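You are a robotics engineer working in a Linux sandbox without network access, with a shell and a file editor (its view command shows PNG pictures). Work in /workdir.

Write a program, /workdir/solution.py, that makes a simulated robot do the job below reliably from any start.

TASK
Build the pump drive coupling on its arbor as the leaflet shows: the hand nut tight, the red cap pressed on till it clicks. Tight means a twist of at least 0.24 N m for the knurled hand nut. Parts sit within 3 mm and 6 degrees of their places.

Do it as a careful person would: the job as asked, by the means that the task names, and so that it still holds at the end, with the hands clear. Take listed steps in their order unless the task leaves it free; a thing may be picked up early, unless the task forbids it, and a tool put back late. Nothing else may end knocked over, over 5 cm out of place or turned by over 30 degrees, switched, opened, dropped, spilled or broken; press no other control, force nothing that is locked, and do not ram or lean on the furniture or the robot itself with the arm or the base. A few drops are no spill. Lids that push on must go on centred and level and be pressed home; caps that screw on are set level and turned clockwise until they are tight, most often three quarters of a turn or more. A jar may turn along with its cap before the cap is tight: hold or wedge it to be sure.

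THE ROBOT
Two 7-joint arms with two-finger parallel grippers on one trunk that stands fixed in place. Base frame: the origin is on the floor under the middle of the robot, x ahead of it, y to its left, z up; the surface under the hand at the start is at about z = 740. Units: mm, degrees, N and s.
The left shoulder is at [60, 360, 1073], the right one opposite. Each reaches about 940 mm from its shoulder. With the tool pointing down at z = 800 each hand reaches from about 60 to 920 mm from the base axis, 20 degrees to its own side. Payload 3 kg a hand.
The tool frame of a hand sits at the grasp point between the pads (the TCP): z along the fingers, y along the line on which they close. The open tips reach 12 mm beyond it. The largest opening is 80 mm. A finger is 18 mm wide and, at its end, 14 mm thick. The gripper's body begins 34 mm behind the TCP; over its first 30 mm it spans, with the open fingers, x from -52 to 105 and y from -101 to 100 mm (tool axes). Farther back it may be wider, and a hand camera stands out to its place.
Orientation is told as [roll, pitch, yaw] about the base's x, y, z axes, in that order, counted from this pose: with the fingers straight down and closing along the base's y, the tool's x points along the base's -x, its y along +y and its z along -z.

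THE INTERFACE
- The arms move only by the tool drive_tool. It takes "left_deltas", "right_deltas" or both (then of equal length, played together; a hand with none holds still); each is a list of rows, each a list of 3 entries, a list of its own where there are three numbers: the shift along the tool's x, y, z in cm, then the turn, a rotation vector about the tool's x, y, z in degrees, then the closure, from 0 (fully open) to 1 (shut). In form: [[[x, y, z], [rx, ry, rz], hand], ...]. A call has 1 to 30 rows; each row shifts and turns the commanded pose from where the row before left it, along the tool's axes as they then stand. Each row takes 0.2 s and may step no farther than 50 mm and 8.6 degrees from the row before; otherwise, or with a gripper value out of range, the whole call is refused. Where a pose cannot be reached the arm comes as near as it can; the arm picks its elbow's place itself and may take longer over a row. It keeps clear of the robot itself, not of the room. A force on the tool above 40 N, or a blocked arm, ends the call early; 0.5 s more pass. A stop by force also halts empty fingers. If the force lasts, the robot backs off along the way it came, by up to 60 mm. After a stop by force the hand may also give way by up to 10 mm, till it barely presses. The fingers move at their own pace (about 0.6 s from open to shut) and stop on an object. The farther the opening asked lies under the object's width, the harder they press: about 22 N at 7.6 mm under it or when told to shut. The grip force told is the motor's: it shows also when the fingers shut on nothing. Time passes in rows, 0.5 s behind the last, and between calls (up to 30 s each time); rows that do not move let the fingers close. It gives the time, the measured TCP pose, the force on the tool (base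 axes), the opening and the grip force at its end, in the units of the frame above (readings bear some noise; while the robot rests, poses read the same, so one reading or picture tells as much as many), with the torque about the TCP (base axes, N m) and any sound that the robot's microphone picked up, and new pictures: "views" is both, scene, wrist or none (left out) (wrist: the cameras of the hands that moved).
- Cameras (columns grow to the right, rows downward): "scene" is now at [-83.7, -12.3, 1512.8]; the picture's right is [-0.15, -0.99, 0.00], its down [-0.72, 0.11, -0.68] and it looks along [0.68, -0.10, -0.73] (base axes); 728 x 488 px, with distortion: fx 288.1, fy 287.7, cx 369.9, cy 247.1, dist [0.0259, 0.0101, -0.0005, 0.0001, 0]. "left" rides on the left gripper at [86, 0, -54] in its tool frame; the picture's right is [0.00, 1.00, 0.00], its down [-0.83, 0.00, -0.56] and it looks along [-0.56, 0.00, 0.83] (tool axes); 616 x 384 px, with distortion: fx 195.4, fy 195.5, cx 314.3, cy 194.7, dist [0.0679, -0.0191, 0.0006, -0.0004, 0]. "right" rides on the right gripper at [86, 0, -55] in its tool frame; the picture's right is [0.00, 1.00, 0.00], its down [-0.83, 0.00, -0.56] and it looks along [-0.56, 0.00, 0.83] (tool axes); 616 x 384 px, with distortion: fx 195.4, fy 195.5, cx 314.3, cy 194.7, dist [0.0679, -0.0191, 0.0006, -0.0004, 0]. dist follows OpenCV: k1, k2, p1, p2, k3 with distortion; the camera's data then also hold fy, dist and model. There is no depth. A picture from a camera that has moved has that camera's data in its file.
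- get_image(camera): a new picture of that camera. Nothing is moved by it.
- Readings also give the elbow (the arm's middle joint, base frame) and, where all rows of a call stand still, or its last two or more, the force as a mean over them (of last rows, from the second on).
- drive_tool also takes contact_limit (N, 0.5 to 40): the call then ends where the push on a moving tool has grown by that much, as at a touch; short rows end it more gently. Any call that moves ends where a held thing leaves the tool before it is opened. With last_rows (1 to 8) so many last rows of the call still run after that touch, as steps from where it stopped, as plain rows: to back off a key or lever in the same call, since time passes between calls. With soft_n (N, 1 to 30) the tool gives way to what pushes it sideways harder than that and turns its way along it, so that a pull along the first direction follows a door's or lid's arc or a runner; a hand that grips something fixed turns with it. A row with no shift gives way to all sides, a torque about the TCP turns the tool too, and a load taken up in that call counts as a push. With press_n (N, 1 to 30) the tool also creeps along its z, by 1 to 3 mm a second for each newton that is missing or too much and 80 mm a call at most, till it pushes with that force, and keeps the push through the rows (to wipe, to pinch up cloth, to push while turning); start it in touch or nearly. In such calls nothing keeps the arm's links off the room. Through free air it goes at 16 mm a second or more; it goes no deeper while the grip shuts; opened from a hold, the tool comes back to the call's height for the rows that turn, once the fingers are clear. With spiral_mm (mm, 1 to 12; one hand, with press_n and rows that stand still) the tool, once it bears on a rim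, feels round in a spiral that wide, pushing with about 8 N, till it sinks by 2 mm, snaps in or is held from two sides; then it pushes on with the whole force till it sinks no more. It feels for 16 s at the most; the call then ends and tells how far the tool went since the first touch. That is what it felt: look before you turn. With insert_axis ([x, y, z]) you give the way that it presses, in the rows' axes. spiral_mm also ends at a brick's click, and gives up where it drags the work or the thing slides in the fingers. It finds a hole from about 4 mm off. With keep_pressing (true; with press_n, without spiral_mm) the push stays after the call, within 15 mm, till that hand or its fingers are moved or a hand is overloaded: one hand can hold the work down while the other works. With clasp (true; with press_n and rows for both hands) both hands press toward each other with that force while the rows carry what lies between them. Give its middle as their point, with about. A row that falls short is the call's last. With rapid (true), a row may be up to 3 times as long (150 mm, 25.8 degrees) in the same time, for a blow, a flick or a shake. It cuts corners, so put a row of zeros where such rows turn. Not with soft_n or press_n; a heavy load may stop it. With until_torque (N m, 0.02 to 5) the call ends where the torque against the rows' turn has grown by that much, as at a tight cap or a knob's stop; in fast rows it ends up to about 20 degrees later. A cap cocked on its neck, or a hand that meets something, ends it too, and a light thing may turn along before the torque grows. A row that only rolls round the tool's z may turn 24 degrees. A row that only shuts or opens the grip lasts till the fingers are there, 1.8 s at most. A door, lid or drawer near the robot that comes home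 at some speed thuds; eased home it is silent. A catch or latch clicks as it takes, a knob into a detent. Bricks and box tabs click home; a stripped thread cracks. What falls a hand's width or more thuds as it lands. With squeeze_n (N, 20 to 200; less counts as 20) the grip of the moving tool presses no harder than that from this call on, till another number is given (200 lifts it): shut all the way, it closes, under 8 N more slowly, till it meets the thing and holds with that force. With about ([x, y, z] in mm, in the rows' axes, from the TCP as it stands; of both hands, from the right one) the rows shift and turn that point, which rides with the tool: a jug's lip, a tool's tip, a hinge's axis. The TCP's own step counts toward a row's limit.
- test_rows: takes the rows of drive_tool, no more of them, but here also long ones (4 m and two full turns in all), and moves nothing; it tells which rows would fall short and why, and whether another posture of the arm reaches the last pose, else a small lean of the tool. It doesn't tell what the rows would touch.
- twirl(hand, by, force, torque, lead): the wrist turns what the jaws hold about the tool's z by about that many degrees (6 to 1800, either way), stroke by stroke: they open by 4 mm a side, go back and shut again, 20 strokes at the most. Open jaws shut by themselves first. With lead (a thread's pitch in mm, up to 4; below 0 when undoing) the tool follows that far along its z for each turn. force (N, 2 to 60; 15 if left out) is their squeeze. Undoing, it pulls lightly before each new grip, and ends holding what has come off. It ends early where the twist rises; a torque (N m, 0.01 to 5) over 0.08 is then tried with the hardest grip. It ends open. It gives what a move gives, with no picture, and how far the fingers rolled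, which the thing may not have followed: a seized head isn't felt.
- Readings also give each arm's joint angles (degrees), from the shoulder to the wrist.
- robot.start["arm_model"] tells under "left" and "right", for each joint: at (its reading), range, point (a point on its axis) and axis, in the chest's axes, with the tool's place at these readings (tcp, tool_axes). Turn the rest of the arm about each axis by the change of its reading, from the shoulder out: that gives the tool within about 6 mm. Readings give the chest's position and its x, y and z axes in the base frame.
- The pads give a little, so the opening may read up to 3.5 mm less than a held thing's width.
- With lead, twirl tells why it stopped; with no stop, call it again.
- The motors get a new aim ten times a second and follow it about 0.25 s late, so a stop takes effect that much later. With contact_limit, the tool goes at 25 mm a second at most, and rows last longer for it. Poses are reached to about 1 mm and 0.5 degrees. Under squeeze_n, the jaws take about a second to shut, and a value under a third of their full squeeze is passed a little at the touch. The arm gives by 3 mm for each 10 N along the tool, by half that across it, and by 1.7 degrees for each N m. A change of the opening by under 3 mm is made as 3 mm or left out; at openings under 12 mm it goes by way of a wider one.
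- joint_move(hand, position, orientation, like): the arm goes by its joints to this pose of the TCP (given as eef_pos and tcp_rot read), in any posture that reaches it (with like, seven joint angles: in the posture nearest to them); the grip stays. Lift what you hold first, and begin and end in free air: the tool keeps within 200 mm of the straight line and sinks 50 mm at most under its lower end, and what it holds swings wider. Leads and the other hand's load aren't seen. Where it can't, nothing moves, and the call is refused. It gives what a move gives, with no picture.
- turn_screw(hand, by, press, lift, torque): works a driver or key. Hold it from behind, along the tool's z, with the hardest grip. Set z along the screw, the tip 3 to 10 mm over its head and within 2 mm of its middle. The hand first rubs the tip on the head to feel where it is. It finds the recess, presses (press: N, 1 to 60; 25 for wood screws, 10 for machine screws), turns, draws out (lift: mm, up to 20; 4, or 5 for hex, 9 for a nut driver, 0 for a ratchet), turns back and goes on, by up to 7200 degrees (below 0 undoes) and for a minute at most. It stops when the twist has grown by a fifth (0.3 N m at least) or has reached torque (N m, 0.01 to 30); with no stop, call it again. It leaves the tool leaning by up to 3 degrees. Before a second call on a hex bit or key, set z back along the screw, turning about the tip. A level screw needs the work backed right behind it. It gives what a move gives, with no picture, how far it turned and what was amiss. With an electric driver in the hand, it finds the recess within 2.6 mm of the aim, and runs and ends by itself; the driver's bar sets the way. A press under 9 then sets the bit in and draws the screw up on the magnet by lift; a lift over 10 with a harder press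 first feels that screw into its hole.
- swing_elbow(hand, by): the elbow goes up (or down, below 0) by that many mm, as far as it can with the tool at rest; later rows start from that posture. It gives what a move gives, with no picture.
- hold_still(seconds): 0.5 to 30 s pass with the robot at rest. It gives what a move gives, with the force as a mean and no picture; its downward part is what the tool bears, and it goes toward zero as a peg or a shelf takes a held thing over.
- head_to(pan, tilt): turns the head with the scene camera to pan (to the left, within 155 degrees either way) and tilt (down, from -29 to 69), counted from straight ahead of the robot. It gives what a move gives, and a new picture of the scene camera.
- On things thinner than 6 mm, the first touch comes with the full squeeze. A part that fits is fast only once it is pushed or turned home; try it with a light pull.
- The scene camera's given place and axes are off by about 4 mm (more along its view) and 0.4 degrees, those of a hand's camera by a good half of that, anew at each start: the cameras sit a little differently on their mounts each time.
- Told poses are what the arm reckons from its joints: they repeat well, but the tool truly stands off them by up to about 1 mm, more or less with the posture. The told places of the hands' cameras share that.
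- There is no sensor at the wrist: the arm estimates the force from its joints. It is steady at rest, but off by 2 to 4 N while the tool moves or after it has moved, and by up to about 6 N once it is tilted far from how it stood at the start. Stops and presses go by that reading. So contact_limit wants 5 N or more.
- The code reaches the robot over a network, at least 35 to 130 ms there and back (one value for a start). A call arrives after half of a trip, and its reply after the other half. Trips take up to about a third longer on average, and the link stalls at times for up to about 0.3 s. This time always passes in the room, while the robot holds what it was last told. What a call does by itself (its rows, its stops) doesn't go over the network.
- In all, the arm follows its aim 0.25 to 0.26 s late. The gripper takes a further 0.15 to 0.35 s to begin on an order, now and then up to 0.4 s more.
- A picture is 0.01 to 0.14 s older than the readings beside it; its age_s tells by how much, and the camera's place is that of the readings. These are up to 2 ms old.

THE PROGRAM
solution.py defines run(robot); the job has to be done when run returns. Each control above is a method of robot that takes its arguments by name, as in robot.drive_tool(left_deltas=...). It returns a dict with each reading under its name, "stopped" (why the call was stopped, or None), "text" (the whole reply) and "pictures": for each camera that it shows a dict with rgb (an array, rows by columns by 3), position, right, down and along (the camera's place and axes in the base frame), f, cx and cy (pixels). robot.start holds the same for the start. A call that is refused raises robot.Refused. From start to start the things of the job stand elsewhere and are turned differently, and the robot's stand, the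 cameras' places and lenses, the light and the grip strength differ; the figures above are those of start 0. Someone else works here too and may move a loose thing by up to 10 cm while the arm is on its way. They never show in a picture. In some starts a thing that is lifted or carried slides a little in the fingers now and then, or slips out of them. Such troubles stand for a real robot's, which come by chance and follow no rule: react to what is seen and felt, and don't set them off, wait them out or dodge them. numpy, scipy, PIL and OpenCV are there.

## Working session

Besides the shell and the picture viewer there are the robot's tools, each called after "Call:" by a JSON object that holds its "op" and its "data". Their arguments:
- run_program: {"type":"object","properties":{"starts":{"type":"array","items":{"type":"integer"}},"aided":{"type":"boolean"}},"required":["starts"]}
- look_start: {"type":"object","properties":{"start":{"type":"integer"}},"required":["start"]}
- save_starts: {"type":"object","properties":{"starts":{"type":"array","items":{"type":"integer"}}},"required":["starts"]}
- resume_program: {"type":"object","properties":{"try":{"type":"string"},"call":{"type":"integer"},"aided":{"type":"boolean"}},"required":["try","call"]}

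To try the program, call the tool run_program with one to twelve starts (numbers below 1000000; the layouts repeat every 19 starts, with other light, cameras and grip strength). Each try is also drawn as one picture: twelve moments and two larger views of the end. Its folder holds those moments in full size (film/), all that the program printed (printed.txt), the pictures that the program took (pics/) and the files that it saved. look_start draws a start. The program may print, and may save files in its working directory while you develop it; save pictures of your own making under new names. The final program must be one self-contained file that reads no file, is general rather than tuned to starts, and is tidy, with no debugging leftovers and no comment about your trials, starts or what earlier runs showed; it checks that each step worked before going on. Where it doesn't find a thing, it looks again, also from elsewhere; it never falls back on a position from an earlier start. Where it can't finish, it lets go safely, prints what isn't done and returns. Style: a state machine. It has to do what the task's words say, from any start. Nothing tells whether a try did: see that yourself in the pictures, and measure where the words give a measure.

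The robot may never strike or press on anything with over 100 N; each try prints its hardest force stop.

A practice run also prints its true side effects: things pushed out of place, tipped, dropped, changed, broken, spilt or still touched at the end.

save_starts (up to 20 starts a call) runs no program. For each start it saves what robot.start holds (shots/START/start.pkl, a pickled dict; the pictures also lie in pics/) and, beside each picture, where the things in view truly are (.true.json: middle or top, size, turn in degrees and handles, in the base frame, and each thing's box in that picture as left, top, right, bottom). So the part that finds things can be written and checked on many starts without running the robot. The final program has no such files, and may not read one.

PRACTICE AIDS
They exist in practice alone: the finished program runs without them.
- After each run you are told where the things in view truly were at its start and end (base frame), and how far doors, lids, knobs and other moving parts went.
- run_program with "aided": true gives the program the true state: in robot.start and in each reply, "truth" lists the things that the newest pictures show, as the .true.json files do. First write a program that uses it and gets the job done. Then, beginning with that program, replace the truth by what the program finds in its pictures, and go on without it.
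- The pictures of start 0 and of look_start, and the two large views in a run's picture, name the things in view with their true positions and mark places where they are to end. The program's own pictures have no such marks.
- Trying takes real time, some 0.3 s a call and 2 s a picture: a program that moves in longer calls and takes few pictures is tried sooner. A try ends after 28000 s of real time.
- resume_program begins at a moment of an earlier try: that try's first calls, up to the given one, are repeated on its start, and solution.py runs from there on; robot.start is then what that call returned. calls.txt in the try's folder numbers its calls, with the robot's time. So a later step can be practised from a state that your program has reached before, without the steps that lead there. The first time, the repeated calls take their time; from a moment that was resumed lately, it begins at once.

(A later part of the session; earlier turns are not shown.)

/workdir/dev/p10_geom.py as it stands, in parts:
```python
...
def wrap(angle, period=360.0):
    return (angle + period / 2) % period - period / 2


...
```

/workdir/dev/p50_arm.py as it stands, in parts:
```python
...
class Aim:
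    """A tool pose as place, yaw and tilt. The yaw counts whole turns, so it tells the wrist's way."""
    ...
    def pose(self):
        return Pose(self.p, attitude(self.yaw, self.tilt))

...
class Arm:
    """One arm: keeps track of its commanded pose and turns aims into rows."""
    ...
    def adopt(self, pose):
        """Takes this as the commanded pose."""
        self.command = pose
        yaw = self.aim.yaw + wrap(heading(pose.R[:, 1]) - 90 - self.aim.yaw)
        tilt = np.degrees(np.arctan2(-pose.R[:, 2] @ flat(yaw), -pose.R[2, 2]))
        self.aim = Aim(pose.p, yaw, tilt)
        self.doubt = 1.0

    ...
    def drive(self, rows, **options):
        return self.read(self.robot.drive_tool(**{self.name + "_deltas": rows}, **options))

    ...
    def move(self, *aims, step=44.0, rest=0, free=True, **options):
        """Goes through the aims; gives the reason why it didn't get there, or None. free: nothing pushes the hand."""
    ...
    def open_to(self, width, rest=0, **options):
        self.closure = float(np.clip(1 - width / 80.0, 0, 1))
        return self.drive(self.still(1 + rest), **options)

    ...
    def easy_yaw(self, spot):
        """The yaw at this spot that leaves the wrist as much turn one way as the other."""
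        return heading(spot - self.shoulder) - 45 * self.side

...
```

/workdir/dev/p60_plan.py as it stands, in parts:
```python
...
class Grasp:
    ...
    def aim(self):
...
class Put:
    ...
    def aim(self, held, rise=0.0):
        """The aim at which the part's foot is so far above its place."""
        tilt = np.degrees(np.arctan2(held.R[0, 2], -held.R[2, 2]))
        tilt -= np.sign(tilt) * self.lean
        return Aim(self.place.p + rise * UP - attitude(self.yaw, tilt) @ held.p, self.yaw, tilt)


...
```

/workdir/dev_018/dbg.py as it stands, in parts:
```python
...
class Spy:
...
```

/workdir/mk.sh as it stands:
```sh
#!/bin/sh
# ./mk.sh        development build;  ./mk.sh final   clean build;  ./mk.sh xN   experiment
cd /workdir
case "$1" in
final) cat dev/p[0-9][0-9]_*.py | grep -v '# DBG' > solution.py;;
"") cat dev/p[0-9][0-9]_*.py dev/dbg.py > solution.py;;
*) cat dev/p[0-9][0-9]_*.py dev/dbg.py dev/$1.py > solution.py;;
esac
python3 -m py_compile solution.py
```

```bash
cd /workdir; cat dev/x15.py; echo ------; cat dev/x14.py; echo -----; cat dev/x13.py; echo ----; cat /tmp/ny2.py; echo ----; cat dev/dbg.py
```

```text
# experiment: pins set on the flange beside their holes; the inspection's views are kept
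import random
class XJob(Job):
    bad=False; k=0
    def insert(self):
        if self.kind is PIN and not self.tries['sab']:
            self.tries['sab']=1; arm=self.arm
            r=random.choice([3,4,6,8,10,12]); a=random.uniform(0,360); note('  SAB',r,a)
            self.glide(arm.aim.shifted(r*flat(a)),step=10)
            arm.move(arm.aim.raised(8-self.rise()),step=2.5,free=False,contact_limit=5)
            return self.release
        return super().insert()
    def inspect(self):
        if self.kind is not PIN: return super().inspect()
        pose=self.place(); home=self.arbor.pose.inverse()*pose; recs=[]
        for look in (lambda:[self.arm.look()],lambda:self.look_about(pose.p)):
            for view in look():
                self.register(view,Body(PIN.solids,self.arbor.pose*home)); h=self.arbor.pose*home
                recs.append(dict(view=view.args,home=(h.p,h.R),world=[(b.kind.name,b.pose.p,b.pose.R) for b in [self.arbor]+self.stack]))
        T=[t for t in self.robot.truth if t['name']=='drive pin']; t=min(T,key=lambda t:norm(np.array(t['centre'])-pose.p-22*UP))
        self.k+=1; pickle.dump(dict(recs=recs,truth=t),open(f'seat{self.k}.pkl','wb')); c=np.array(t['centre'],float)
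        note('  XT',c-pose.p-22*UP,t['tilt'])
        if abs(c[2]-788)<2 and t['tilt']<8: return self.next_after(Thing(PIN,pose,margin=1))
        if t['tilt']<5 and abs(c[2]-798)<2:
            self.loose.append(Thing(PIN,Pose(c-22*UP),studied=True)); return self.choose
        self.fallen[PIN]=c; return self.survey
    def choose(self):
        return None if self.kind is BUSH else super().choose()
_vi=View.__init__
def _init(s,*a): _vi(s,*a); s.args=(a[0],(a[1].p,a[1].R),a[2],a[3],s.white)
View.__init__=_init
def run(robot):
    XJob(Spy(robot)).run()
------

# experiment: which stroke turns the nut farthest with a weak grip
def bench(robot,name):
    robot=Spy(robot); r=robot.hold_still(seconds=0.5); r['arm_model']={'left':None,'right':None}; robot.start=r
    a=Arm(robot,name); a.closure=1-49/80
    easy=a.easy_yaw(a.pose.p); a.aim.yaw=easy+wrap(a.aim.yaw-easy)
    def ny():
        robot.get_image(camera=name); T={t['name']:t for t in robot.truth}
        return [T.get(k,{}).get('yaw') for k in ('knurled hand nut','thrust washer','pump-side hub')]
    return robot,a,easy,ny
def run(robot):
    robot,a,easy,ny=bench(robot,ARM)
    p=a.pose.p.copy()
    for per in (12,16,24):
        for k in range(6):
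            y=easy+30+(k-2.5)*30
            a.move(Aim(p,y),rest=1); a.open_to(0)
            r=a.drive([[[0,0,0],[0,0,per],1.0]]*int(round(72/per)),until_torque=(.26,.18)[k%2]); a.aim=Aim(a.aim.p,a.aim.yaw-72); a.adopt(a.pose)
            print('loose',per,(.26,.18)[k%2],bool(r['stopped']),round(y-a.aim.yaw),file=open('steps.txt','a'))
            a.move(Aim(p,y),free=False); a.open_to(49)
    a.move(Aim(p,easy+110),rest=1); a.open_to(0); a.move(Aim(p-0.8*UP,easy-60),free=False); a.open_to(49); print(ny())
    p=p-0.8*UP
    def stroke(per,deg=144,dz=0,**o):
        a.move(Aim(p+dz*UP,easy+deg/2),rest=1); a.open_to(0)
        r=a.drive([[[0,0,0],[0,0,per],1.0]]*int(round(deg/per)),**o); a.aim=Aim(a.aim.p,a.aim.yaw-deg); a.adopt(a.pose)
        t=a.torque[2]; a.open_to(49); print(per,deg,dz,o,bool(r['stopped']),round(easy+deg/2-a.aim.yaw),t,ny(),file=open('steps.txt','a'))
    for v in PLAN: stroke(*v[:-1],**v[-1])
-----

# experiment: which stroke turns the nut farthest with a weak grip
def bench(robot,name):
    robot=Spy(robot); r=robot.hold_still(seconds=0.5); r['arm_model']={'left':None,'right':None}; robot.start=r
    a=Arm(robot,name); a.closure=1-49/80
    easy=a.easy_yaw(a.pose.p); a.aim.yaw=easy+wrap(a.aim.yaw-easy)
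    def ny():
        robot.get_image(camera=name); T={t['name']:t for t in robot.truth}
        return [T.get(k,{}).get('yaw') for k in ('knurled hand nut','thrust washer','pump-side hub')]
    return robot,a,easy,ny
def run(robot):
    robot,a,easy,ny=bench(robot,ARM)
    p=a.pose.p.copy()
    a.move(Aim(p,easy+110),rest=1); a.open_to(0); a.move(Aim(p-0.8*UP,easy-60),free=False); a.open_to(49); print(ny())
    p=p-0.8*UP
    def stroke(per,deg=144,dz=0,**o):
        a.move(Aim(p+dz*UP,easy+deg/2),rest=1); a.open_to(0)
        r=a.drive([[[0,0,0],[0,0,per],1.0]]*int(round(deg/per)),**o); a.aim=Aim(a.aim.p,a.aim.yaw-deg); a.adopt(a.pose)
        t=a.torque[2]; a.open_to(49); print(per,deg,dz,o,bool(r['stopped']),round(easy+deg/2-a.aim.yaw),t,ny(),file=open('steps.txt','a'))
    for v in PLAN: stroke(*v[:-1],**v[-1])
----
import pickle,glob,sys,os
import numpy as np
from multiprocessing import Pool
def one(d):
    out=[];ff=[]
    fs=sorted(glob.glob(d+'/v*.pkl'))
    for f in fs:
        if 'align' in f:
            p=pickle.load(open(f,'rb')); ff.append(p['last'][p['h']+'_finger_force'])
            if len(ff)>2: break
    for f in fs[-32:]:
        p=pickle.load(open(f,'rb'))
        t={x['name']:x for x in p['truth'] or []}
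        n=t.get('knurled hand nut')
        if n and 830<n['centre'][2]<860 and n['tilt']<5: out.append((n['centre'][2],n['yaw'],t.get('thrust washer',{}).get('yaw')))
    top=[o for o in out if o[0]>850]; low=[o for o in out if o[0]<846]
    if top and low: return (round(float(np.median(ff)),1),os.path.basename(d),top[-1],low[0],low[-1],(low[-1][1]-top[-1][1]+180)%360-180)
ds=[d for d in sorted(glob.glob('runs/061*')) if glob.glob(d+'/v*.pkl')]
with Pool(4) as P: R=[r for r in P.map(one,ds) if r]
for r in sorted(R): print(*r)
----
import pickle,builtins
def log(*a): builtins.print(*a,file=open('log.txt','a'))
np.set_printoptions(precision=2,suppress=True,linewidth=200)
NM={'square-bore drive hub':'drive hub','spacer collar':'collar','drive pin':'pin','coupling bush':'bush','pump-side hub':'pump hub','thrust washer':'washer','knurled hand nut':'nut','thread guard cap':'cap'}
class Spy:
    def __init__(s,r): s._r=r; s.n=0; s.start=r.start; s.Refused=r.Refused; s.last=r.start; s.tag=''; s.note={}; s.seen={}
    def __getattr__(s,k):
        f=getattr(s._r,k)
        def g(**a):
            r=f(**a); s.n+=1
            if k=='get_image':
                pickle.dump(dict(pic=r['pictures'][a['camera']],last={x:y for x,y in s.last.items() if x!='pictures'},truth=r.get('truth'),h=a['camera'],**s.note),open(f"v{s.n:03d}_{a['camera'][0]}_{s.tag}.pkl",'wb'))
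                log(f'   pic {s.n}')
                s.truth=r.get('truth')
                for t in s.truth or []: s.seen[t['name'],tuple(t['centre'])]=t
            elif k=='test_rows':
                if 'every row is in reach' not in r['text']: log('   TEST',r['text'][:150].replace('would fall short',''))
            else:
                s.last=r
                if 'thud' in r['text'] or 'left the tool' in r['text']: s.seen={}; log('   DROP at',r['left_eef_pos'],r['right_eef_pos'])
                extra=[l for l in r['text'].split('\n') if not l.startswith(('left','right','chest','head','time_s','truth','stops so far'))]
                if extra: log(f'   [{s.n}]',' | '.join(extra)[:330].replace('the force on the tool','F').replace("the commanded pose now lies on the row's line, as far along as the tool got",'..'))
            return r
        return g
def show(a,tag=''):
    print(f'[{a.robot.n}]',tag,a.pose.p,'rot',rotvec(a.pose.R@a.aim.pose.R.T),'F',a.force,'T',a.torque,'w',a.width,a.reply[a.name+'_finger_force'])

NM.update({'pin rack':'pin rack','washer stand':'washer stand','coupling leaflet':'leaflet'})
def note(*a):
    log(*[np.round(x,2) if isinstance(x,(float,np.ndarray)) else x for x in a])
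def dbg_truth(job,pose,kind=None):
    kind=kind or job.kind; T=[t for t in getattr(job.robot,'truth',None) or [] if NM.get(t['name'])==kind.name]
    if not T: return ''
    c=pose.out([0,0,kind.height/2]); t=min(T,key=lambda t:norm(t['centre']-c))
    return f"err {np.round(c-t['centre'],1)} tilt {t['tilt']}"+(f" yaw {wrap(pose.yaw-t['yaw']-90,kind.period):.1f}" if kind.period else '')
def dbg_stock(job):
    keep=getattr(job.robot,'truth',None); job.robot.truth=list(job.robot.seen.values())
    for t in job.tall[:1]+job.holders+job.loose: note('   stock',t.kind.name,t.pose.p,round(t.pose.yaw),t.support,dbg_truth(job,t.pose,t.kind))
    for t in job.robot.truth:
        if t['tilt']>5: note('   TILTED',t)
    job.robot.seen={}; job.robot.truth=keep
```

```bash
cd /workdir; cat > dev/x16.py <<'E'

# experiment: many brisk turns on a tight nut
import random
def run(robot):
    robot=Spy(robot); r=robot.hold_still(seconds=0.5); r['arm_model']={'left':None,'right':None}; robot.start=r
    a=Arm(robot,'right'); a.closure=1-49/80
    easy=a.easy_yaw(a.pose.p); a.aim.yaw=easy+wrap(a.aim.yaw-easy)
    def ny():
        robot.get_image(camera='right'); T={t['name']:t for t in robot.truth or []}
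        return [T.get(k,{}).get('yaw') for k in ('knurled hand nut','thrust washer','pump-side hub')]
    p=a.pose.p.copy(); print(p,ny())
    for per in (24,18):
        stops=[]
        for k in range(45):
            y=easy+72+random.uniform(-8,8); off=np.r_[np.random.uniform(-.5,.5,2),0]
            a.move(Aim(p+off,y),rest=1); a.open_to(0); sq=a.squeeze
            r=a.drive([[[0,0,0],[0,0,per],1.0]]*int(round(144/per))); a.aim=Aim(a.aim.p,a.aim.yaw-144); a.adopt(a.pose)
            if r['stopped']: stops.append((k,round(y-a.aim.yaw),r['stopped'][:90],np.round(a.pose.p-p,1).tolist()))
            a.open_to(49)
            if k%15==14: print(per,k,sq,ny())
        print(per,stops,repr(a.sounds))
E
./mk.sh x16
```

```text
(no output)
```

Call:
{"op": "resume_program", "data": {"try": "061_start190", "call": 545, "aided": true}}

```text
start 190: the program ran to its end; ended at 2088 s after 368 calls; force stops 11, the hardest at 42 N; side effects: none; picture: runs/063_start190/film.png
truly, at the start (base frame, mm): drive pin middle [761.0, -117.0, 762.0], turned -132.0 degrees; coupling bush middle [554.0, -218.0, 757.0], turned 105.0 degrees; drive pin middle [662.0, 15.0, 762.0], turned -90.0 degrees; coupling bush middle [749.0, -57.0, 757.0], turned 65.0 degrees; drive pin middle [627.0, 174.0, 762.0], turned -58.0 degrees; coupling bush middle [827.0, -422.0, 757.0], turned -90.0 degrees; drive pin middle [464.0, -89.0, 762.0], turned -160.0 degrees; coupling bush middle [486.0, -396.0, 757.0], turned -148.0 degrees; square-bore drive hub middle [557.0, 62.0, 753.0], turned 66.0 degrees; spacer collar middle [639.0, 235.0, 745.0], turned 168.0 degrees; pump-side hub middle [682.0, -440.0, 756.0], turned -179.0 degrees; thrust washer middle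 [642.0, -346.0, 754.0], turned -85.0 degrees; knurled hand nut middle [660.0, -275.0, 748.0], turned 8.0 degrees; thread guard cap middle [786.0, 229.0, 747.0], turned -105.0 degrees; pin rack middle [725.0, 140.0, 750.0], turned -90.0 degrees; washer stand middle [642.0, -346.0, 746.0], turned -85.0 degrees
truly, at the end (base frame, mm): drive pin middle [608.0, -140.0, 788.0], turned -77.0 degrees; coupling bush middle [662.0, -90.0, 793.0], turned 104.0 degrees; drive pin middle [661.0, -142.0, 788.0], turned 121.0 degrees; coupling bush middle [608.0, -140.0, 793.0], turned 59.0 degrees; drive pin middle [610.0, -88.0, 788.0], turned 151.0 degrees; coupling bush middle [610.0, -88.0, 793.0], turned -144.0 degrees; drive pin middle [662.0, -90.0, 788.0], turned 150.0 degrees; coupling bush middle [660.0, -142.0, 793.0], turned 143.0 degrees; square-bore drive hub middle [635.0, -115.0, 777.0], turned -1.0 degrees; spacer collar middle [635.0, -115.0, 795.0], turned 116.0 degrees; pump-side hub middle [635.0, -115.0, 816.0], turned 177.0 degrees; thrust washer middle [635.0, -116.0, 834.0], turned -23.0 degrees; knurled hand nut middle [635.0, -115.0, 844.0], turned -82.0 degrees; thread guard cap middle [786.0, 229.0, 747.0], turned -105.0 degrees; washer stand middle [642.0, -346.0, 746.0], turned -85.0 degrees; coupling leaflet middle [896.0, -142.0, 873.0], turned -89.0 degrees
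[ 635.3 -115.5  853. ] [-34.0, -20.0, 180.0]
24 14 21.9 [-73.0, -22.0, 178.0]
24 29 22.2 [-81.0, -22.0, 178.0]
24 44 21.5 [-82.0, -23.0, 177.0]
24 [(11, 67, 'stopped in row 5 (right hand): the force on the tool passed its limit at 40 N (the reading', [-0.6, -0.8, 0.4]), (23, 82, 'stopped in row 5 (right hand): the force on the tool passed its limit at 40 N (the reading', [-1.1, -0.8, -0.9]), (27, 78, 'stopped in row 5 (right hand): the force on the tool passed its limit at 40 N (the reading', [-0.7, -0.7, -0.4]), (32, 76, 'stopped in row 5 (right hand): the force on the tool passed its limit at 40 N (the reading', [-1.5, -1.6, -1.1]), (42, 72, 'stopped in row 5 (right hand): the force on the tool passed its limit at 40 N (the reading', [-1.6, -2.2, -0.2]), (43, 67, 'stopped in row 5 (right hand): the force on the tool passed its limit at 40 N (the reading', [-1.1, -1.9, -0.5])] ''
18 14 22.4 [-82.0, -23.0, 177.0]
18 29 21.9 [-82.0, -23.0, 177.0]
18 44 22.0 [-82.0, -23.0, 177.0]
18 [(5, 58, 'stopped in row 5 (right hand): the force on the tool passed its limit at 42 N (the reading', [-2.9, -9.9, -0.6]), (19, 15, 'stopped in row 3 (right hand): the force on the tool passed its limit at 40 N (the reading', [1.3, -1.6, -0.7]), (23, 75, 'stopped in row 6 (right hand): the force on the tool passed its limit at 40 N (the reading', [-1.0, -2.0, -1.0]), (28, 93, 'stopped in row 7 (right hand): the force on the tool passed its limit at 40 N (the reading', [-1.0, -0.2, -1.1]), (35, 86, 'stopped in row 7 (right hand): the force on the tool passed its limit at 40 N (the reading', [-1.9, -1.9, -0.7])] ''
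```

Call:
{"op": "resume_program", "data": {"try": "062_start203", "call": 362, "aided": true}}

```text
start 203: the program ran to its end; ended at 1618 s after 368 calls; force stops 20, the hardest at 40 N; side effects: none; picture: runs/064_start203/film.png
truly, at the start (base frame, mm): drive pin middle [604.0, 164.0, 762.0], turned -94.0 degrees; coupling bush middle [652.0, -508.0, 757.0], turned 112.0 degrees; drive pin middle [725.0, 253.0, 762.0], turned -11.0 degrees; coupling bush middle [835.0, -330.0, 757.0], turned -161.0 degrees; drive pin middle [703.0, 51.0, 762.0], turned 105.0 degrees; coupling bush middle [663.0, -424.0, 757.0], turned 119.0 degrees; drive pin middle [945.0, 264.0, 762.0], turned 176.0 degrees; coupling bush middle [856.0, -451.0, 757.0], turned -130.0 degrees; square-bore drive hub middle [521.0, 38.0, 753.0], turned 163.0 degrees; spacer collar middle [686.0, 386.0, 745.0], turned 132.0 degrees; pump-side hub middle [740.0, -214.0, 756.0], turned -129.0 degrees; thrust washer middle [498.0, -351.0, 754.0], turned -74.0 degrees; knurled hand nut middle [798.0, -49.0, 748.0], turned 24.0 degrees; thread guard cap middle [847.0, 76.0, 747.0], turned 50.0 degrees; washer stand middle [498.0, -351.0, 746.0], turned -74.0 degrees
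truly, at the end (base frame, mm): drive pin middle [711.0, -91.0, 788.0], turned 25.0 degrees; coupling bush middle [711.0, -38.0, 793.0], turned 157.0 degrees; drive pin middle [711.0, -39.0, 788.0], turned 17.0 degrees; coupling bush middle [658.0, -39.0, 793.0], turned -166.0 degrees; drive pin middle [659.0, -92.0, 788.0], turned 61.0 degrees; coupling bush middle [712.0, -91.0, 793.0], turned 20.0 degrees; drive pin middle [659.0, -39.0, 788.0], turned 1.0 degrees; coupling bush middle [659.0, -92.0, 793.0], turned -60.0 degrees; square-bore drive hub middle [685.0, -65.0, 777.0], turned -179.0 degrees; spacer collar middle [685.0, -65.0, 795.0], turned 8.0 degrees; pump-side hub middle [685.0, -65.0, 816.0], turned -89.0 degrees; thrust washer middle [685.0, -65.0, 834.0], turned 9.0 degrees; knurled hand nut middle [685.0, -65.0, 844.0], turned -165.0 degrees; thread guard cap middle [847.0, 76.0, 747.0], turned 50.0 degrees; coupling leaflet middle [981.0, -41.0, 873.0], turned -90.0 degrees; pin rack middle [775.0, 190.0, 750.0], turned -90.0 degrees
its limit at 40 N (the reading', [-0.9, -0.2, -0.2]), (9, 68, 'stopped in row 5 (right hand): the force on the tool passed its limit at 40 N (the reading', [-1.1, -1.2, -1.3]), (11, 24, 'stopped in row 3 (right hand): the force on the tool passed its limit at 40 N (the reading', [-0.4, -1.1, -0.9]), (12, 39, 'stopped in row 4 (right hand): the force on the tool passed its limit at 40 N (the reading', [-0.4, -0.7, -1.0]), (15, 70, 'stopped in row 5 (right hand): the force on the tool passed its limit at 40 N (the reading', [-0.8, 0.0, -1.0]), (22, 74, 'stopped in row 5 (right hand): the force on the tool passed its limit at 40 N (the reading', [-0.8, -0.3, -1.3]), (24, 74, 'stopped in row 5 (right hand): the force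 on the tool passed its limit at 40 N (the reading', [-0.4, 1.0, -1.8]), (28, 48, 'stopped in row 4 (right hand): the force on the tool passed its limit at 40 N (the reading', [-0.8, -0.3, -0.7]), (29, 88, 'stopped in row 6 (right hand): the force on the tool passed its limit at 40 N (the reading', [-0.3, 0.8, -0.9]), (30, 32, 'stopped in row 3 (right hand): the force on the tool passed its limit at 40 N (the reading', [-1.3, 1.3, 0.4]), (32, 47, 'stopped in row 4 (right hand): the force on the tool passed its limit at 40 N (the reading', [-0.8, 0.7, -0.3]), (36, 101, 'stopped in row 6 (right hand): the force on the tool passed its limit at 40 N (the reading', [-1.0, 0.1, -1.5]), (37, 96, 'stopped in row 6 (right hand): the force on the tool passed its limit at 40 N (the reading', [-1.3, -0.2, -0.2]), (40, 63, 'stopped in row 5 (right hand): the force on the tool passed its limit at 40 N (the reading', [-1.0, 0.5, -1.7]), (42, 46, 'stopped in row 4 (right hand): the force on the tool passed its limit at 40 N (the reading', [-0.8, -0.9, 0.0])] ''
18 14 31.8 [-165.0, 9.0, -89.0]
18 29 31.9 [-166.0, 9.0, -89.0]
18 44 32.2 [-165.0, 9.0, -89.0]
18 [(0, 38, 'stopped in row 4 (right hand): the force on the tool passed its limit at 40 N (the reading', [-0.8, 0.0, -0.2]), (9, 65, 'stopped in row 5 (right hand): the force on the tool passed its limit at 40 N (the reading', [-0.8, 0.6, -1.1]), (15, 62, 'stopped in row 5 (right hand): the force on the tool passed its limit at 40 N (the reading', [-0.6, 1.1, -0.6]), (27, 54, 'stopped in row 5 (right hand): the force on the tool passed its limit at 40 N (the reading', [-0.9, 0.6, -0.7]), (29, 95, 'stopped in row 7 (right hand): the force on the tool passed its limit at 40 N (the reading', [-0.1, 0.7, -0.9])] ''
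```

```bash
cd /workdir; cp dev_old/final_e.py solution.py; for r in 053_start95 054_start175 055_start93 056_start142 057_start93 058_start175; do echo == $r; cat runs/$r/printed.txt | cut -c1-150 | head -40; [ -f runs/$r/steps.txt ] && cut -c1-110 runs/$r/steps.txt | head -50; done; head -c 700 runs/064_start203/printed.txt; python3 /tmp/ny2.py
```

```text
== 053_start95
[ 635.  -114.9  855.6] -41.60034906709092 68.08665427611099 [-170.0, 11.0]
[21.0, 11.0]
air
    115.1 lag  0.11 T -0.06 w 49.0 f  0.0 F [-0.1 -3.4 -3.5] 
    112.1 lag  0.01 T  0.08 w 49.0 f  0.1 F [-0.4 -3.1 -3. ] 
    109.1 lag  0.11 T -0.01 w 49.0 f  0.0 F [-0.1 -3.  -4.5] 
    106.1 lag -0.19 T  0.02 w 49.0 f  0.1 F [ 0.7 -2.9 -4.1] 
    103.1 lag  0.11 T  0.02 w 49.0 f  0.1 F [ 0.9 -4.  -4.3] 
    100.1 lag  0.01 T -0.03 w 49.0 f  0.1 F [ 0.5 -3.7 -4.7] 
     97.1 lag -0.09 T  0.05 w 49.0 f  0.0 F [-1.1 -2.8 -4.5] 
     94.1 lag  0.11 T  0.02 w 49.0 f  0.0 F [ 0.2 -1.8 -7.1] 
     91.1 lag -0.09 T  0.05 w 49.0 f  0.0 F [-0.9 -1.2 -5.2] 
     88.1 lag  0.11 T  0.06 w 49.0 f  0.0 F [-0.1 -3.  -4.7] 
     85.1 lag  0.01 T  0.01 w 49.0 f  0.0 F [ 0.  -3.2 -4.5] 
     82.1 lag -0.29 T -0.09 w 49.0 f  0.2 F [ 0.6 -3.7 -4. ] 
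     79.1 lag  0.01 T -0.08 w 49.0 f  0.1 F [ 0.4 -3.2 -5.1] 
     76.1 lag  0.21 T -0.05 w 49.0 f  0.1 F [-0.6 -1.8 -4.7] 
     73.1 lag -0.19 T -0.02 w 49.0 f  0.0 F [-1.3 -2.6 -4.2] 
     70.1 lag  0.11 T -0.11 w 49.0 f  0.0 F [ 0.  -1.  -5.4] 
     67.1 lag  0.01 T -0.06 w 49.0 f  0.1 F [-0.9 -2.4 -6.9] 
     64.1 lag -0.09 T -0.07 w 49.0 f  0.0 F [ 0.9 -3.2 -5.2] 
     61.1 lag  0.11 T  0.01 w 49.0 f  0.1 F [-0.9 -3.9 -4.3] 
     58.1 lag  0.01 T  0.00 w 49.0 f  0.0 F [-0.9 -3.2 -3. ] 
     55.1 lag  0.11 T  0.05 w 49.0 f  0.0 F [-1.2 -2.7 -3.4] 
     52.1 lag -0.19 T  0.01 w 49.0 f  0.1 F [-0.9 -3.4 -2.8] 
     49.1 lag  0.11 T  0.03 w 49.0 f  0.2 F [-0.3 -3.2 -3.2] 
     46.1 lag  0.11 T  0.02 w 49.0 f  0.1 F [-0.4 -1.1 -3.2] 
     43.1 lag  0.01 T  0.05 w 49.0 f  0.0 F [ 0.9 -1.9 -3. ] 
     40.1 lag  0.01 T  0.16 w 49.0 f  0.1 F [ 0.7 -2.6 -4. ] 
     37.1 lag -0.19 T -0.06 w 49.0 f  0.0 F [-0.2 -2.5 -4.7] 
     34.1 lag  0.01 T -0.04 w 49.0 f  0.1 F [ 1.2 -2.8 -3.9] 
     31.1 lag -0.09 T -0.10 w 49.0 f  0.1 F [ 0.7 -3.3 -3.1] 
     28.1 lag  0.01 T -0.05 w 49.0 f  0.2 F [ 0.1 -3.6 -2.4] 
grip -0.05
    116.1 lag -0.09 T -0.06 w 34.7 f 43.0 F [ 3.5 -3.7 -2.6] [19.0, 11.0]
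    114.1 lag  0.11 T -0.08 w 34.7 f 42.3 F [ 6.3 -1.1 -5. ] [17.0, 11.0]
    112.1 lag  0.11 T -0.09 w 34.7 f 43.6 F [ 2.5 -4.2 -2.2] [15.0, 11.0]
    110.1 lag  0.01 T  0.00 w 34.7 f 42.9 F [ 3.1 -4.1 -2.4] [13.0, 11.0]
    108.1 lag -0.09 T -0.02 w 34.7 f 43.2 F [ 4.9 -3.6 -3.7] [11.0, 11.0]
    106.1 lag  0.01 T  0.02 w 34.7 f 42.9 F [ 1.7 -5.3 -3. ] [9.0, 11.0]
== 054_start175
[635.5  83.  855.3] -27.300174533013802 82.58783251990229 [-56.0, 13.0]
[142.0, 13.0]
grip -0.06
[98.0, 8.0]
    140.6 lag  0.31 T -0.14 w 34.3 f 21.2  [141.0, 13.0]
    138.6 lag  0.41 T -0.10 w 34.3 f 21.3  [139.0, 13.0]
    136.6 lag  0.11 T -0.12 w 34.3 f 20.9  [136.0, 13.0]
    134.6 lag  0.31 T -0.02 w 34.3 f 21.1  [135.0, 13.0]
    132.6 lag  0.21 T -0.11 w 34.3 f 21.0  [133.0, 13.0]
    130.6 lag  0.41 T  0.01 w 34.3 f 20.9  [131.0, 13.0]
    128.6 lag  0.11 T  0.15 w 34.3 f 20.7  [129.0, 13.0]
    126.6 lag  0.51 T  0.01 w 34.3 f 21.3  [127.0, 13.0]
    124.6 lag  0.31 T  0.01 w 34.3 f 20.9  [125.0, 13.0]
    122.6 lag  0.11 T  0.07 w 34.3 f 20.9  [123.0, 12.0]
    120.6 lag  0.31 T  0.05 w 34.3 f 21.2  [121.0, 12.0]
    118.6 lag  0.31 T  0.05 w 34.3 f 20.4  [119.0, 12.0]
    116.6 lag  0.21 T  0.07 w 34.3 f 20.6  [117.0, 12.0]
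    114.6 lag  0.21 T  0.11 w 34.3 f 21.2  [115.0, 12.0]
    112.6 lag  0.31 T  0.12 w 34.3 f 21.1  [113.0, 12.0]
    110.6 lag  0.31 T  0.06 w 34.3 f 21.2  [111.0, 12.0]
    108.6 lag  0.41 T -0.08 w 34.3 f 20.8  [109.0, 11.0]
    106.6 lag  0.61 T  0.17 w 34.3 f 21.2  [108.0, 11.0]
    104.6 lag  0.41 T  0.13 w 34.3 f 21.0  [106.0, 11.0]
    102.6 lag  0.71 T  0.03 w 34.3 f 21.2  [104.0, 11.0]
    100.6 lag  0.71 T  0.35 w 34.3 f 21.3  [103.0, 10.0]
     98.6 lag  0.71 T  0.28 w 34.3 f 21.2  [102.0, 10.0]
     96.6 lag  0.61 T  0.16 w 34.6 f 21.0  [102.0, 10.0]
     94.6 lag  0.51 T  0.19 w 34.6 f 20.7  [102.0, 10.0]
     92.6 lag  0.51 T  0.13 w 35.0 f 20.9  [101.0, 10.0]
     90.6 lag  0.41 T  0.14 w 35.0 f 20.6  [101.0, 10.0]
     88.6 lag  0.61 T -0.03 w 35.0 f 21.5  [101.0, 10.0]
     86.6 lag  0.31 T -0.04 w 35.3 f 21.1  [101.0, 10.0]
     84.6 lag  0.31 T -0.12 w 35.3 f 21.1  [101.0, 10.0]
     82.6 lag  0.11 T -0.18 w 35.0 f 21.3  [101.0, 10.0]
     80.6 lag  0.41 T -0.20 w 35.0 f 21.1  [101.0, 10.0]
     78.6 lag  0.11 T -0.29 w 35.0 f 20.7  [101.0, 10.0]
     76.6 lag  0.21 T -0.29 w 34.6 f 21.0  [101.0, 10.0]
     74.6 lag  0.01 T -0.29 w 34.6 f 21.6  [101.0, 10.0]
     72.6 lag  0.11 T -0.16 w 34.3 f 21.3  [101.0, 10.0]
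     70.6 lag  0.41 T  0.06 w 34.3 f 21.0  [101.0, 10.0]
     68.6 lag  0.71 T  0.28 w 34.3 f 20.8  [101.0, 9.0]
     66.6 lag  0.41 T  0.26 w 34.6 f 20.4  [100.0, 9.0]
     64.6 lag  0.81 T  0.01 w 34.6 f 21.1  [100.0, 9.0]
     62.6 lag  0.71 T -0.03 w 35.0 f 20.8  [100.0, 9.0]
     60.6 lag  0.61 T  0.10 w 35.0 f 21.2  [100.0, 9.0]
     58.6 lag  0.41 T  0.05 w 35.0 f 21.0  [100.0, 9.0]
     56.6 lag  0.61 T -0.12 w 35.3 f 20.7  [100.0, 9.0]
     54.6 lag  0.31 T  0.01 w 35.3 f 20.9  [100.0, 9.0]
     52.6 lag  0.31 T -0.13 w 35.3 f 20.9  [100.0, 9.0]
     50.6 lag  0.21 T -0.02 w 35.0 f 20.8  [100.0, 9.0]
     48.6 lag  0.21 T -0.08 w 35.0 f 20.9  [100.0, 9.0]
     46.6 lag  0.11 T  0.02 w 35.0 f 21.3  [100.0, 9.0]
     44.6 lag  0.21 T -0.15 w 34.6 f 20.6  [100.0, 9.0]
     42.6 lag  0.31 T -0.20 w 34.6 f 21.5  [100.0, 9.0]
== 055_start93
[634.5  85.9 855.8] -27.099999999999994 82.81694023672887 [-157.0, 171.0]
[33.0, 171.0]
grip -0.14
[-62.0, 163.0]
    140.8 lag  0.28 T  0.04 w 35.1 f 21.2  [31.0, 171.0]
    138.8 lag  0.28 T -0.03 w 35.1 f 21.3  [29.0, 171.0]
    136.8 lag  0.48 T  0.04 w 35.1 f 21.0  [27.0, 171.0]
    134.8 lag  0.18 T  0.10 w 35.1 f 21.2  [25.0, 171.0]
    132.8 lag  0.38 T  0.07 w 35.1 f 21.0  [23.0, 171.0]
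    130.8 lag  0.38 T -0.07 w 35.1 f 20.8  [21.0, 171.0]
    128.8 lag  0.08 T -0.06 w 35.1 f 21.5  [19.0, 171.0]
    126.8 lag  0.38 T  0.01 w 35.1 f 21.0  [17.0, 171.0]
    124.8 lag  0.28 T  0.12 w 35.1 f 20.9  [15.0, 171.0]
    122.8 lag  0.28 T  0.00 w 35.1 f 20.7  [13.0, 171.0]
    120.8 lag  0.48 T -0.02 w 35.1 f 21.0  [11.0, 171.0]
    118.8 lag  0.18 T  0.06 w 35.1 f 21.6  [9.0, 171.0]
    116.8 lag  0.38 T -0.02 w 35.1 f 20.1  [7.0, 171.0]
    114.8 lag  0.38 T  0.04 w 35.1 f 21.0  [5.0, 171.0]
    112.8 lag  0.08 T  0.08 w 35.1 f 20.8  [2.0, 171.0]
    110.8 lag  0.38 T -0.01 w 35.1 f 21.5  [1.0, 171.0]
    108.8 lag  0.18 T  0.11 w 35.1 f 20.8  [-2.0, 171.0]
    106.8 lag  0.28 T  0.06 w 35.1 f 21.1  [-3.0, 171.0]
    104.8 lag  0.18 T -0.02 w 35.1 f 21.6  [-5.0, 171.0]
    102.8 lag  0.28 T  0.17 w 35.1 f 21.4  [-7.0, 171.0]
    100.8 lag  0.28 T  0.10 w 35.1 f 20.7  [-9.0, 171.0]
     98.8 lag  0.18 T  0.08 w 35.1 f 20.9  [-12.0, 171.0]
     96.8 lag  0.38 T  0.17 w 35.1 f 21.5  [-13.0, 171.0]
     94.8 lag  0.18 T  0.13 w 35.1 f 21.1  [-16.0, 171.0]
     92.8 lag  0.48 T  0.07 w 35.1 f 21.3  [-17.0, 171.0]
     90.8 lag  0.28 T  0.18 w 35.1 f 20.9  [-20.0, 171.0]
     88.8 lag  0.28 T  0.10 w 35.1 f 21.1  [-22.0, 171.0]
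     86.8 lag  0.18 T  0.00 w 35.1 f 21.0  [-24.0, 171.0]
     84.8 lag  0.58 T  0.07 w 35.1 f 21.1  [-25.0, 170.0]
     82.8 lag  0.48 T  0.07 w 35.1 f 21.1  [-27.0, 170.0]
     80.8 lag  0.38 T  0.06 w 35.1 f 21.4  [-29.0, 170.0]
     78.8 lag  0.48 T  0.18 w 35.1 f 20.3  [-31.0, 170.0]
     76.8 lag  0.68 T  0.16 w 35.1 f 20.8  [-33.0, 170.0]
     74.8 lag  0.48 T  0.28 w 35.1 f 20.9  [-35.0, 170.0]
     72.8 lag  0.58 T  0.15 w 35.1 f 21.1  [-37.0, 169.0]
     70.8 lag  0.58 T  0.25 w 35.1 f 20.5  [-39.0, 169.0]
     68.8 lag  0.48 T  0.11 w 35.1 f 20.9  [-40.0, 169.0]
     66.8 lag  0.48 T  0.27 w 35.1 f 21.5  [-41.0, 169.0]
     64.8 lag  0.28 T  0.17 w 35.1 f 20.9  [-41.0, 168.0]
     62.8 lag  0.38 T -0.04 w 35.1 f 20.6  [-42.0, 168.0]
     60.8 lag  0.38 T  0.24 w 35.1 f 21.0  [-42.0, 168.0]
     58.8 lag  0.38 T  0.22 w 35.1 f 21.5  [-42.0, 168.0]
     56.8 lag  0.18 T  0.22 w 35.1 f 21.1  [-42.0, 168.0]
     54.8 lag  0.18 T  0.34 w 34.7 f 21.5  [-42.0, 168.0]
     52.8 lag  0.18 T  0.27 w 34.7 f 21.0  [-42.0, 168.0]
     50.8 lag  0.28 T  0.18 w 34.3 f 20.8  [-42.0, 168.0]
     48.8 lag  0.28 T  0.08 w 34.3 f 21.0  [-42.0, 168.0]
     46.8 lag  0.58 T -0.03 w 34.3 f 20.6  [-43.0, 168.0]
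     44.8 lag  0.68 T  0.16 w 34.3 f 20.3  [-45.0, 167.0]
     42.8 lag  0.58 T  0.31 w 34.3 f 21.8  [-46.0, 167.0]
== 056_start142
[634.7  85.6 855.8] -27.200349065495942 82.78860643330498 [73.0, 10.0]
[-97.0, 10.0]
grip -0.03
[-146.0, 1.0]
    140.8 lag  0.01 T  0.17 w 34.0 f 45.4  [-99.0, 10.0]
    138.8 lag  0.31 T  0.12 w 34.0 f 45.0  [-101.0, 10.0]
    136.8 lag  0.11 T -0.03 w 34.0 f 45.0  [-103.0, 10.0]
    134.8 lag  0.11 T  0.02 w 34.0 f 44.7  [-105.0, 10.0]
    132.8 lag  0.11 T  0.07 w 34.0 f 45.1  [-107.0, 10.0]
    130.8 lag  0.11 T  0.29 w 34.0 f 44.9  [-109.0, 10.0]
    128.8 lag  0.21 T -0.02 w 34.0 f 44.6  [-111.0, 10.0]
    126.8 lag  0.11 T -0.04 w 34.0 f 44.9  [-113.0, 9.0]
    124.8 lag  0.21 T  0.20 w 34.0 f 44.5  [-115.0, 9.0]
    122.8 lag  0.31 T -0.02 w 34.0 f 45.2  [-117.0, 9.0]
    120.8 lag  0.31 T  0.14 w 34.0 f 44.5  [-119.0, 9.0]
    118.8 lag  0.41 T  0.09 w 34.0 f 44.8  [-121.0, 9.0]
    116.8 lag  0.51 T  0.10 w 34.0 f 44.7  [-122.0, 8.0]
    114.8 lag  0.51 T  0.41 w 34.0 f 44.5  [-124.0, 8.0]
    112.8 lag  0.51 T  0.00 w 34.0 f 44.8  [-126.0, 8.0]
    110.8 lag  0.71 T  0.34 w 34.0 f 45.4  [-128.0, 8.0]
    108.8 lag  0.71 T  0.53 w 34.0 f 45.0  [-129.0, 7.0]
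    106.8 lag  0.61 T  0.70 w 34.0 f 44.9  [-131.0, 7.0]
    104.8 lag  0.91 T  0.81 w 34.0 f 44.4  [-133.0, 7.0]
    102.8 lag  1.01 T  0.80 w 34.0 f 45.0  [-134.0, 7.0]
    100.8 lag  1.11 T  0.32 w 34.0 f 45.4  [-136.0, 6.0]
     98.8 lag  1.01 T  0.53 w 34.2 f 44.7  [-136.0, 6.0]
     96.8 lag  1.11 T  0.42 w 34.4 f 45.1  [-137.0, 6.0]
     94.8 lag  0.81 T  0.43 w 34.6 f 45.1  [-137.0, 5.0]
     92.8 lag  0.61 T  0.72 w 34.8 f 44.6  [-138.0, 5.0]
     90.8 lag  0.51 T  0.68 w 34.8 f 44.8  [-138.0, 5.0]
     88.8 lag  0.91 T  0.55 w 34.8 f 45.0  [-138.0, 5.0]
     86.8 lag  0.61 T  0.30 w 34.8 f 44.7  [-139.0, 5.0]
     84.8 lag  0.71 T  0.17 w 34.8 f 44.8  [-139.0, 5.0]
     82.8 lag  0.81 T  0.21 w 34.8 f 45.1  [-139.0, 5.0]
     80.8 lag  0.21 T  0.41 w 34.8 f 44.8  [-139.0, 5.0]
     78.8 lag  0.11 T  0.17 w 34.6 f 45.0  [-139.0, 5.0]
     76.8 lag  0.31 T  0.21 w 34.4 f 45.0  [-139.0, 5.0]
     74.8 lag -0.19 T -0.23 w 34.2 f 44.9  [-139.0, 5.0]
     72.8 lag  0.01 T  0.14 w 34.0 f 44.8  [-139.0, 5.0]
     70.8 lag  0.61 T  0.04 w 34.0 f 45.3  [-139.0, 5.0]
     68.8 lag  0.91 T  0.31 w 34.0 f 45.0  [-139.0, 4.0]
     66.8 lag  1.31 T  0.45 w 34.0 f 45.1  [-140.0, 4.0]
     64.8 lag  1.21 T  0.46 w 34.2 f 45.3  [-140.0, 4.0]
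     62.8 lag  1.01 T  0.18 w 34.4 f 45.0  [-141.0, 4.0]
     60.8 lag  0.91 T  0.64 w 34.6 f 45.1  [-141.0, 3.0]
     58.8 lag  1.01 T  0.69 w 34.8 f 44.4  [-141.0, 3.0]
     56.8 lag  0.91 T  0.37 w 34.8 f 45.1  [-142.0, 3.0]
     54.8 lag  0.81 T  0.58 w 34.8 f 45.3  [-142.0, 3.0]
     52.8 lag  0.71 T  0.48 w 34.8 f 45.2  [-142.0, 3.0]
     50.8 lag  0.81 T  0.54 w 34.8 f 44.9  [-142.0, 3.0]
     48.8 lag  0.61 T  0.26 w 34.8 f 45.1  [-142.0, 3.0]
     46.8 lag  0.51 T  0.20 w 34.8 f 45.0  [-142.0, 3.0]
     44.8 lag  0.41 T  0.28 w 34.4 f 44.8  [-142.0, 3.0]
     42.8 lag  0.21 T  0.18 w 34.4 f 44.9  [-142.0, 3.0]
== 057_start93
[33.0, 171.0, 90.0]
7.2 144 0 {} False 144 -0.12 [-60.0, 170.0, 89.0]
7.2 144 0 {} False 144 0.07 [-62.0, 170.0, 89.0]
7.2 144 0 {} False 144 0.18 [-63.0, 169.0, 88.0]
7.2 144 0 {} False 144 0.36 [-65.0, 169.0, 88.0]
7.2 144 0 {} False 144 0.29 [-66.0, 168.0, 88.0]
24 144 0 {} False 144 0.39 [-73.0, 168.0, 87.0]
24 144 0 {} False 144 -0.06 [-79.0, 168.0, 87.0]
24 144 0 {} False 144 -0.14 [-82.0, 167.0, 87.0]
7.2 144 0 {} False 144 -0.09 [-83.0, 167.0, 87.0]
7.2 144 0 {} False 144 -0.06 [-83.0, 167.0, 87.0]
7.2 144 0 {} False 144 0.11 [-84.0, 167.0, 86.0]
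24 144 0 {} False 144 0.19 [-89.0, 167.0, 86.0]
24 144 0 {} False 144 0.17 [-91.0, 166.0, 86.0]
24 144 0 {} False 144 0.06 [-94.0, 166.0, 86.0]
7.2 144 -3 {} False 144 0.18 [-94.0, 166.0, 86.0]
7.2 144 -3 {} False 144 0.25 [-94.0, 166.0, 86.0]
7.2 144 4 {} False 144 0.31 [-95.0, 166.0, 86.0]
7.2 144 4 {} False 144 0.24 [-95.0, 166.0, 86.0]
2 60 0 {} False 60 0.22 [-95.0, 166.0, 86.0]
2 60 0 {} False 60 0.35 [-95.0, 166.0, 86.0]
7.2 60 0 {'until_torque': 0.24} True 1 -0.1 [-95.0, 166.0, 86.0]
7.2 60 0 {'until_torque': 0.26} True 0 0.18 [-95.0, 166.0, 86.0]
7.2 60 0 {'until_torque': 0.28} False 58 0.1 [-95.0, 166.0, 86.0]
7.2 60 0 {'until_torque': 0.3} True 3 0.19 [-95.0, 166.0, 86.0]
7.2 60 0 {'until_torque': 0.32} True 0 0.08 [-95.0, 166.0, 86.0]
7.2 60 0 {'until_torque': 0.34} False 58 0.41 [-95.0, 166.0, 86.0]
7.2 60 0 {'until_torque': 0.36} True 3 -0.17 [-95.0, 166.0, 86.0]
24 96 0 {'until_torque': 0.24} True 3 -0.15 [-94.0, 166.0, 86.0]
24 96 0 {'until_torque': 0.26} True 21 0.06 [-94.0, 166.0, 86.0]
24 96 0 {'until_torque': 0.28} True 51 0.11 [-94.0, 166.0, 86.0]
24 96 0 {'until_torque': 0.3} True 21 -0.06 [-94.0, 166.0, 86.0]
24 96 0 {'until_torque': 0.32} True 24 -0.16 [-94.0, 166.0, 86.0]
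24 96 0 {'until_torque': 0.34} True 29 -0.11 [-94.0, 166.0, 86.0]
24 96 0 {'until_torque': 0.36} False 95 0.09 [-95.0, 166.0, 86.0]
24 96 0 {'until_torque': 0.4} False 96 0.02 [-96.0, 166.0, 86.0]
== 058_start175
[142.0, 13.0, -178.0]
loose 12 0.26 False 72
loose 12 0.18 False 72
loose 12 0.26 False 72
loose 12 0.18 False 72
loose 12 0.26 False 72
loose 12 0.18 True 46
loose 16 0.26 False 64
loose 16 0.18 False 63
loose 16 0.26 False 64
loose 16 0.18 False 64
loose 16 0.26 False 64
loose 16 0.18 False 64
loose 24 0.26 False 72
loose 24 0.18 False 72
loose 24 0.26 False 72
loose 24 0.18 False 72
loose 24 0.26 False 72
loose 24 0.18 True 54
7.2 144 0 {} False 144 0.27 [102.0, 12.0, -179.0]
24 144 0 {} False 145 -0.13 [97.0, 12.0, -179.0]
24 144 0 {} False 144 -0.13 [94.0, 12.0, -179.0]
24 144 0 {} False 144 0.13 [92.0, 12.0, -179.0]
7.2 72 0 {'until_torque': 0.26} False 71 0.12 [92.0, 12.0, -179.0]
7.2 72 0 {'until_torque': 0.26} True 1 -0.04 [92.0, 12.0, -179.0]
7.2 72 0 {'until_torque': 0.26} False 72 0.2 [92.0, 12.0, -179.0]
7.2 72 0 {'until_torque': 0.26} True 32 0.0 [92.0, 12.0, -179.0]
7.2 72 0 {'until_torque': 0.26} True 32 0.32 [92.0, 12.0, -179.0]
7.2 72 0 {'until_torque': 0.26} True 59 0.12 [92.0, 12.0, -179.0]
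12 72 0 {'until_torque': 0.26} False 72 0.15 [92.0, 12.0, -179.0]
12 72 0 {'until_torque': 0.26} True 28 0.04 [92.0, 12.0, -179.0]
12 72 0 {'until_torque': 0.26} False 72 0.2 [91.0, 12.0, -179.0]
12 72 0 {'until_torque': 0.26} True 1 -0.04 [91.0, 12.0, -179.0]
12 72 0 {'until_torque': 0.26} True 1 0.16 [91.0, 12.0, -179.0]
12 72 0 {'until_torque': 0.26} True 30 0.1 [91.0, 12.0, -179.0]
16 80 0 {'until_torque': 0.26} True 6 0.27 [91.0, 12.0, -179.0]
16 80 0 {'until_torque': 0.26} True 2 0.48 [91.0, 12.0, -179.0]
16 80 0 {'until_torque': 0.26} True 5 0.27 [91.0, 12.0, -179.0]
16 80 0 {'until_torque': 0.26} True 4 0.31 [91.0, 12.0, -179.0]
16 80 0 {'until_torque': 0.26} True 3 0.26 [91.0, 12.0, -179.0]
16 80 0 {'until_torque': 0.26} True 5 0.23 [91.0, 12.0, -179.0]
24 72 0 {'until_torque': 0.26} False 72 0.07 [91.0, 12.0, -179.0]
24 72 0 {'until_torque': 0.26} True 31 -0.03 [91.0, 12.0, -179.0]
24 72 0 {'until_torque': 0.26} True 64 0.29 [91.0, 12.0, -179.0]
24 72 0 {'until_torque': 0.26} True 4 0.11 [91.0, 12.0, -179.0]
24 72 0 {'until_torque': 0.26} True 3 0.1 [91.0, 12.0, -179.0]
24 72 0 {'until_torque': 0.26} True 11 -0.07 [91.0, 12.0, -179.0]
24 144 0 {} False 144 0.07 [90.0, 12.0, -179.0]
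24 144 0 {} False 144 0.0 [90.0, 12.0, -179.0]
24 144 0 {} False 143 -0.13 [89.0, 12.0, -179.0]
[685.9 -65.5 853.8] [-145.0, 10.0, -89.0]
24 14 32.1 [-157.0, 9.0, -89.0]
24 29 31.8 [-163.0, 9.0, -89.0]
24 44 32.2 [-165.0, 9.0, -89.0]
24 [(5, 42, 'stopped in row 4 (right hand): the force on the tool passed its limit at 40 N (the reading', [-0.9, -0.2, -0.2]), (9, 68, 'stopped in row 5 (right hand): the force on the tool passed its limit at 40 N (the reading', [-1.1, -1.2, -1.3]), (11, 24, 'stopped in row 3 (right hand): the force on the tool passed its limit at 40 N (the reading', [-0.4, -1.1, -0.9]), (12, 39, 'stopped in row 4 (right hand): the force on the tool passed its limit at 40 N (the reading', [-0.4, -0.7, -1.0]), (15, 70, 'stopped in row 5 (right hand): the force on the tool p21.9 061_start189 (854.0, -110.0, 14.0) (844.0, -143.0, 13.0) (844.0, -143.0, 13.0) -33.0
22.0 061_start190 (854.0, 4.0, -19.0) (844.0, -53.0, -21.0) (844.0, -53.0, -21.0) -57.0
23.3 061_start146 (854.0, -122.0, 11.0) (844.0, -172.0, 10.0) (844.0, -172.0, 10.0) -50.0
24.9 061_start184 (854.0, -122.0, 13.0) (844.0, -151.0, 12.0) (844.0, -151.0, 12.0) -29.0
34.8 061_start191 (854.0, -165.0, 11.0) (844.0, 169.0, 11.0) (844.0, 169.0, 11.0) -26.0
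35.3 061_start126 (854.0, -75.0, 16.0) (844.0, -102.0, 15.0) (844.0, -102.0, 15.0) -27.0
36.8 061_start179 (854.0, -172.0, 13.0) (844.0, 161.0, 12.0) (844.0, 161.0, 12.0) -27.0
36.9 061_start180 (854.0, -47.0, 18.0) (844.0, -75.0, 17.0) (844.0, -75.0, 17.0) -28.0
39.2 061_start192 (854.0, 151.0, 15.0) (844.0, 123.0, 14.0) (844.0, 123.0, 14.0) -28.0
39.6 061_start188 (854.0, -27.0, -159.0) (844.0, -76.0, -161.0) (844.0, -76.0, -161.0) -49.0
41.1 061_start108 (854.0, -122.0, 13.0) (844.0, -142.0, 12.0) (844.0, -142.0, 12.0) -20.0
44.2 061_start187 (854.0, 144.0, 13.0) (844.0, 117.0, 12.0) (844.0, 117.0, 12.0) -27.0
```

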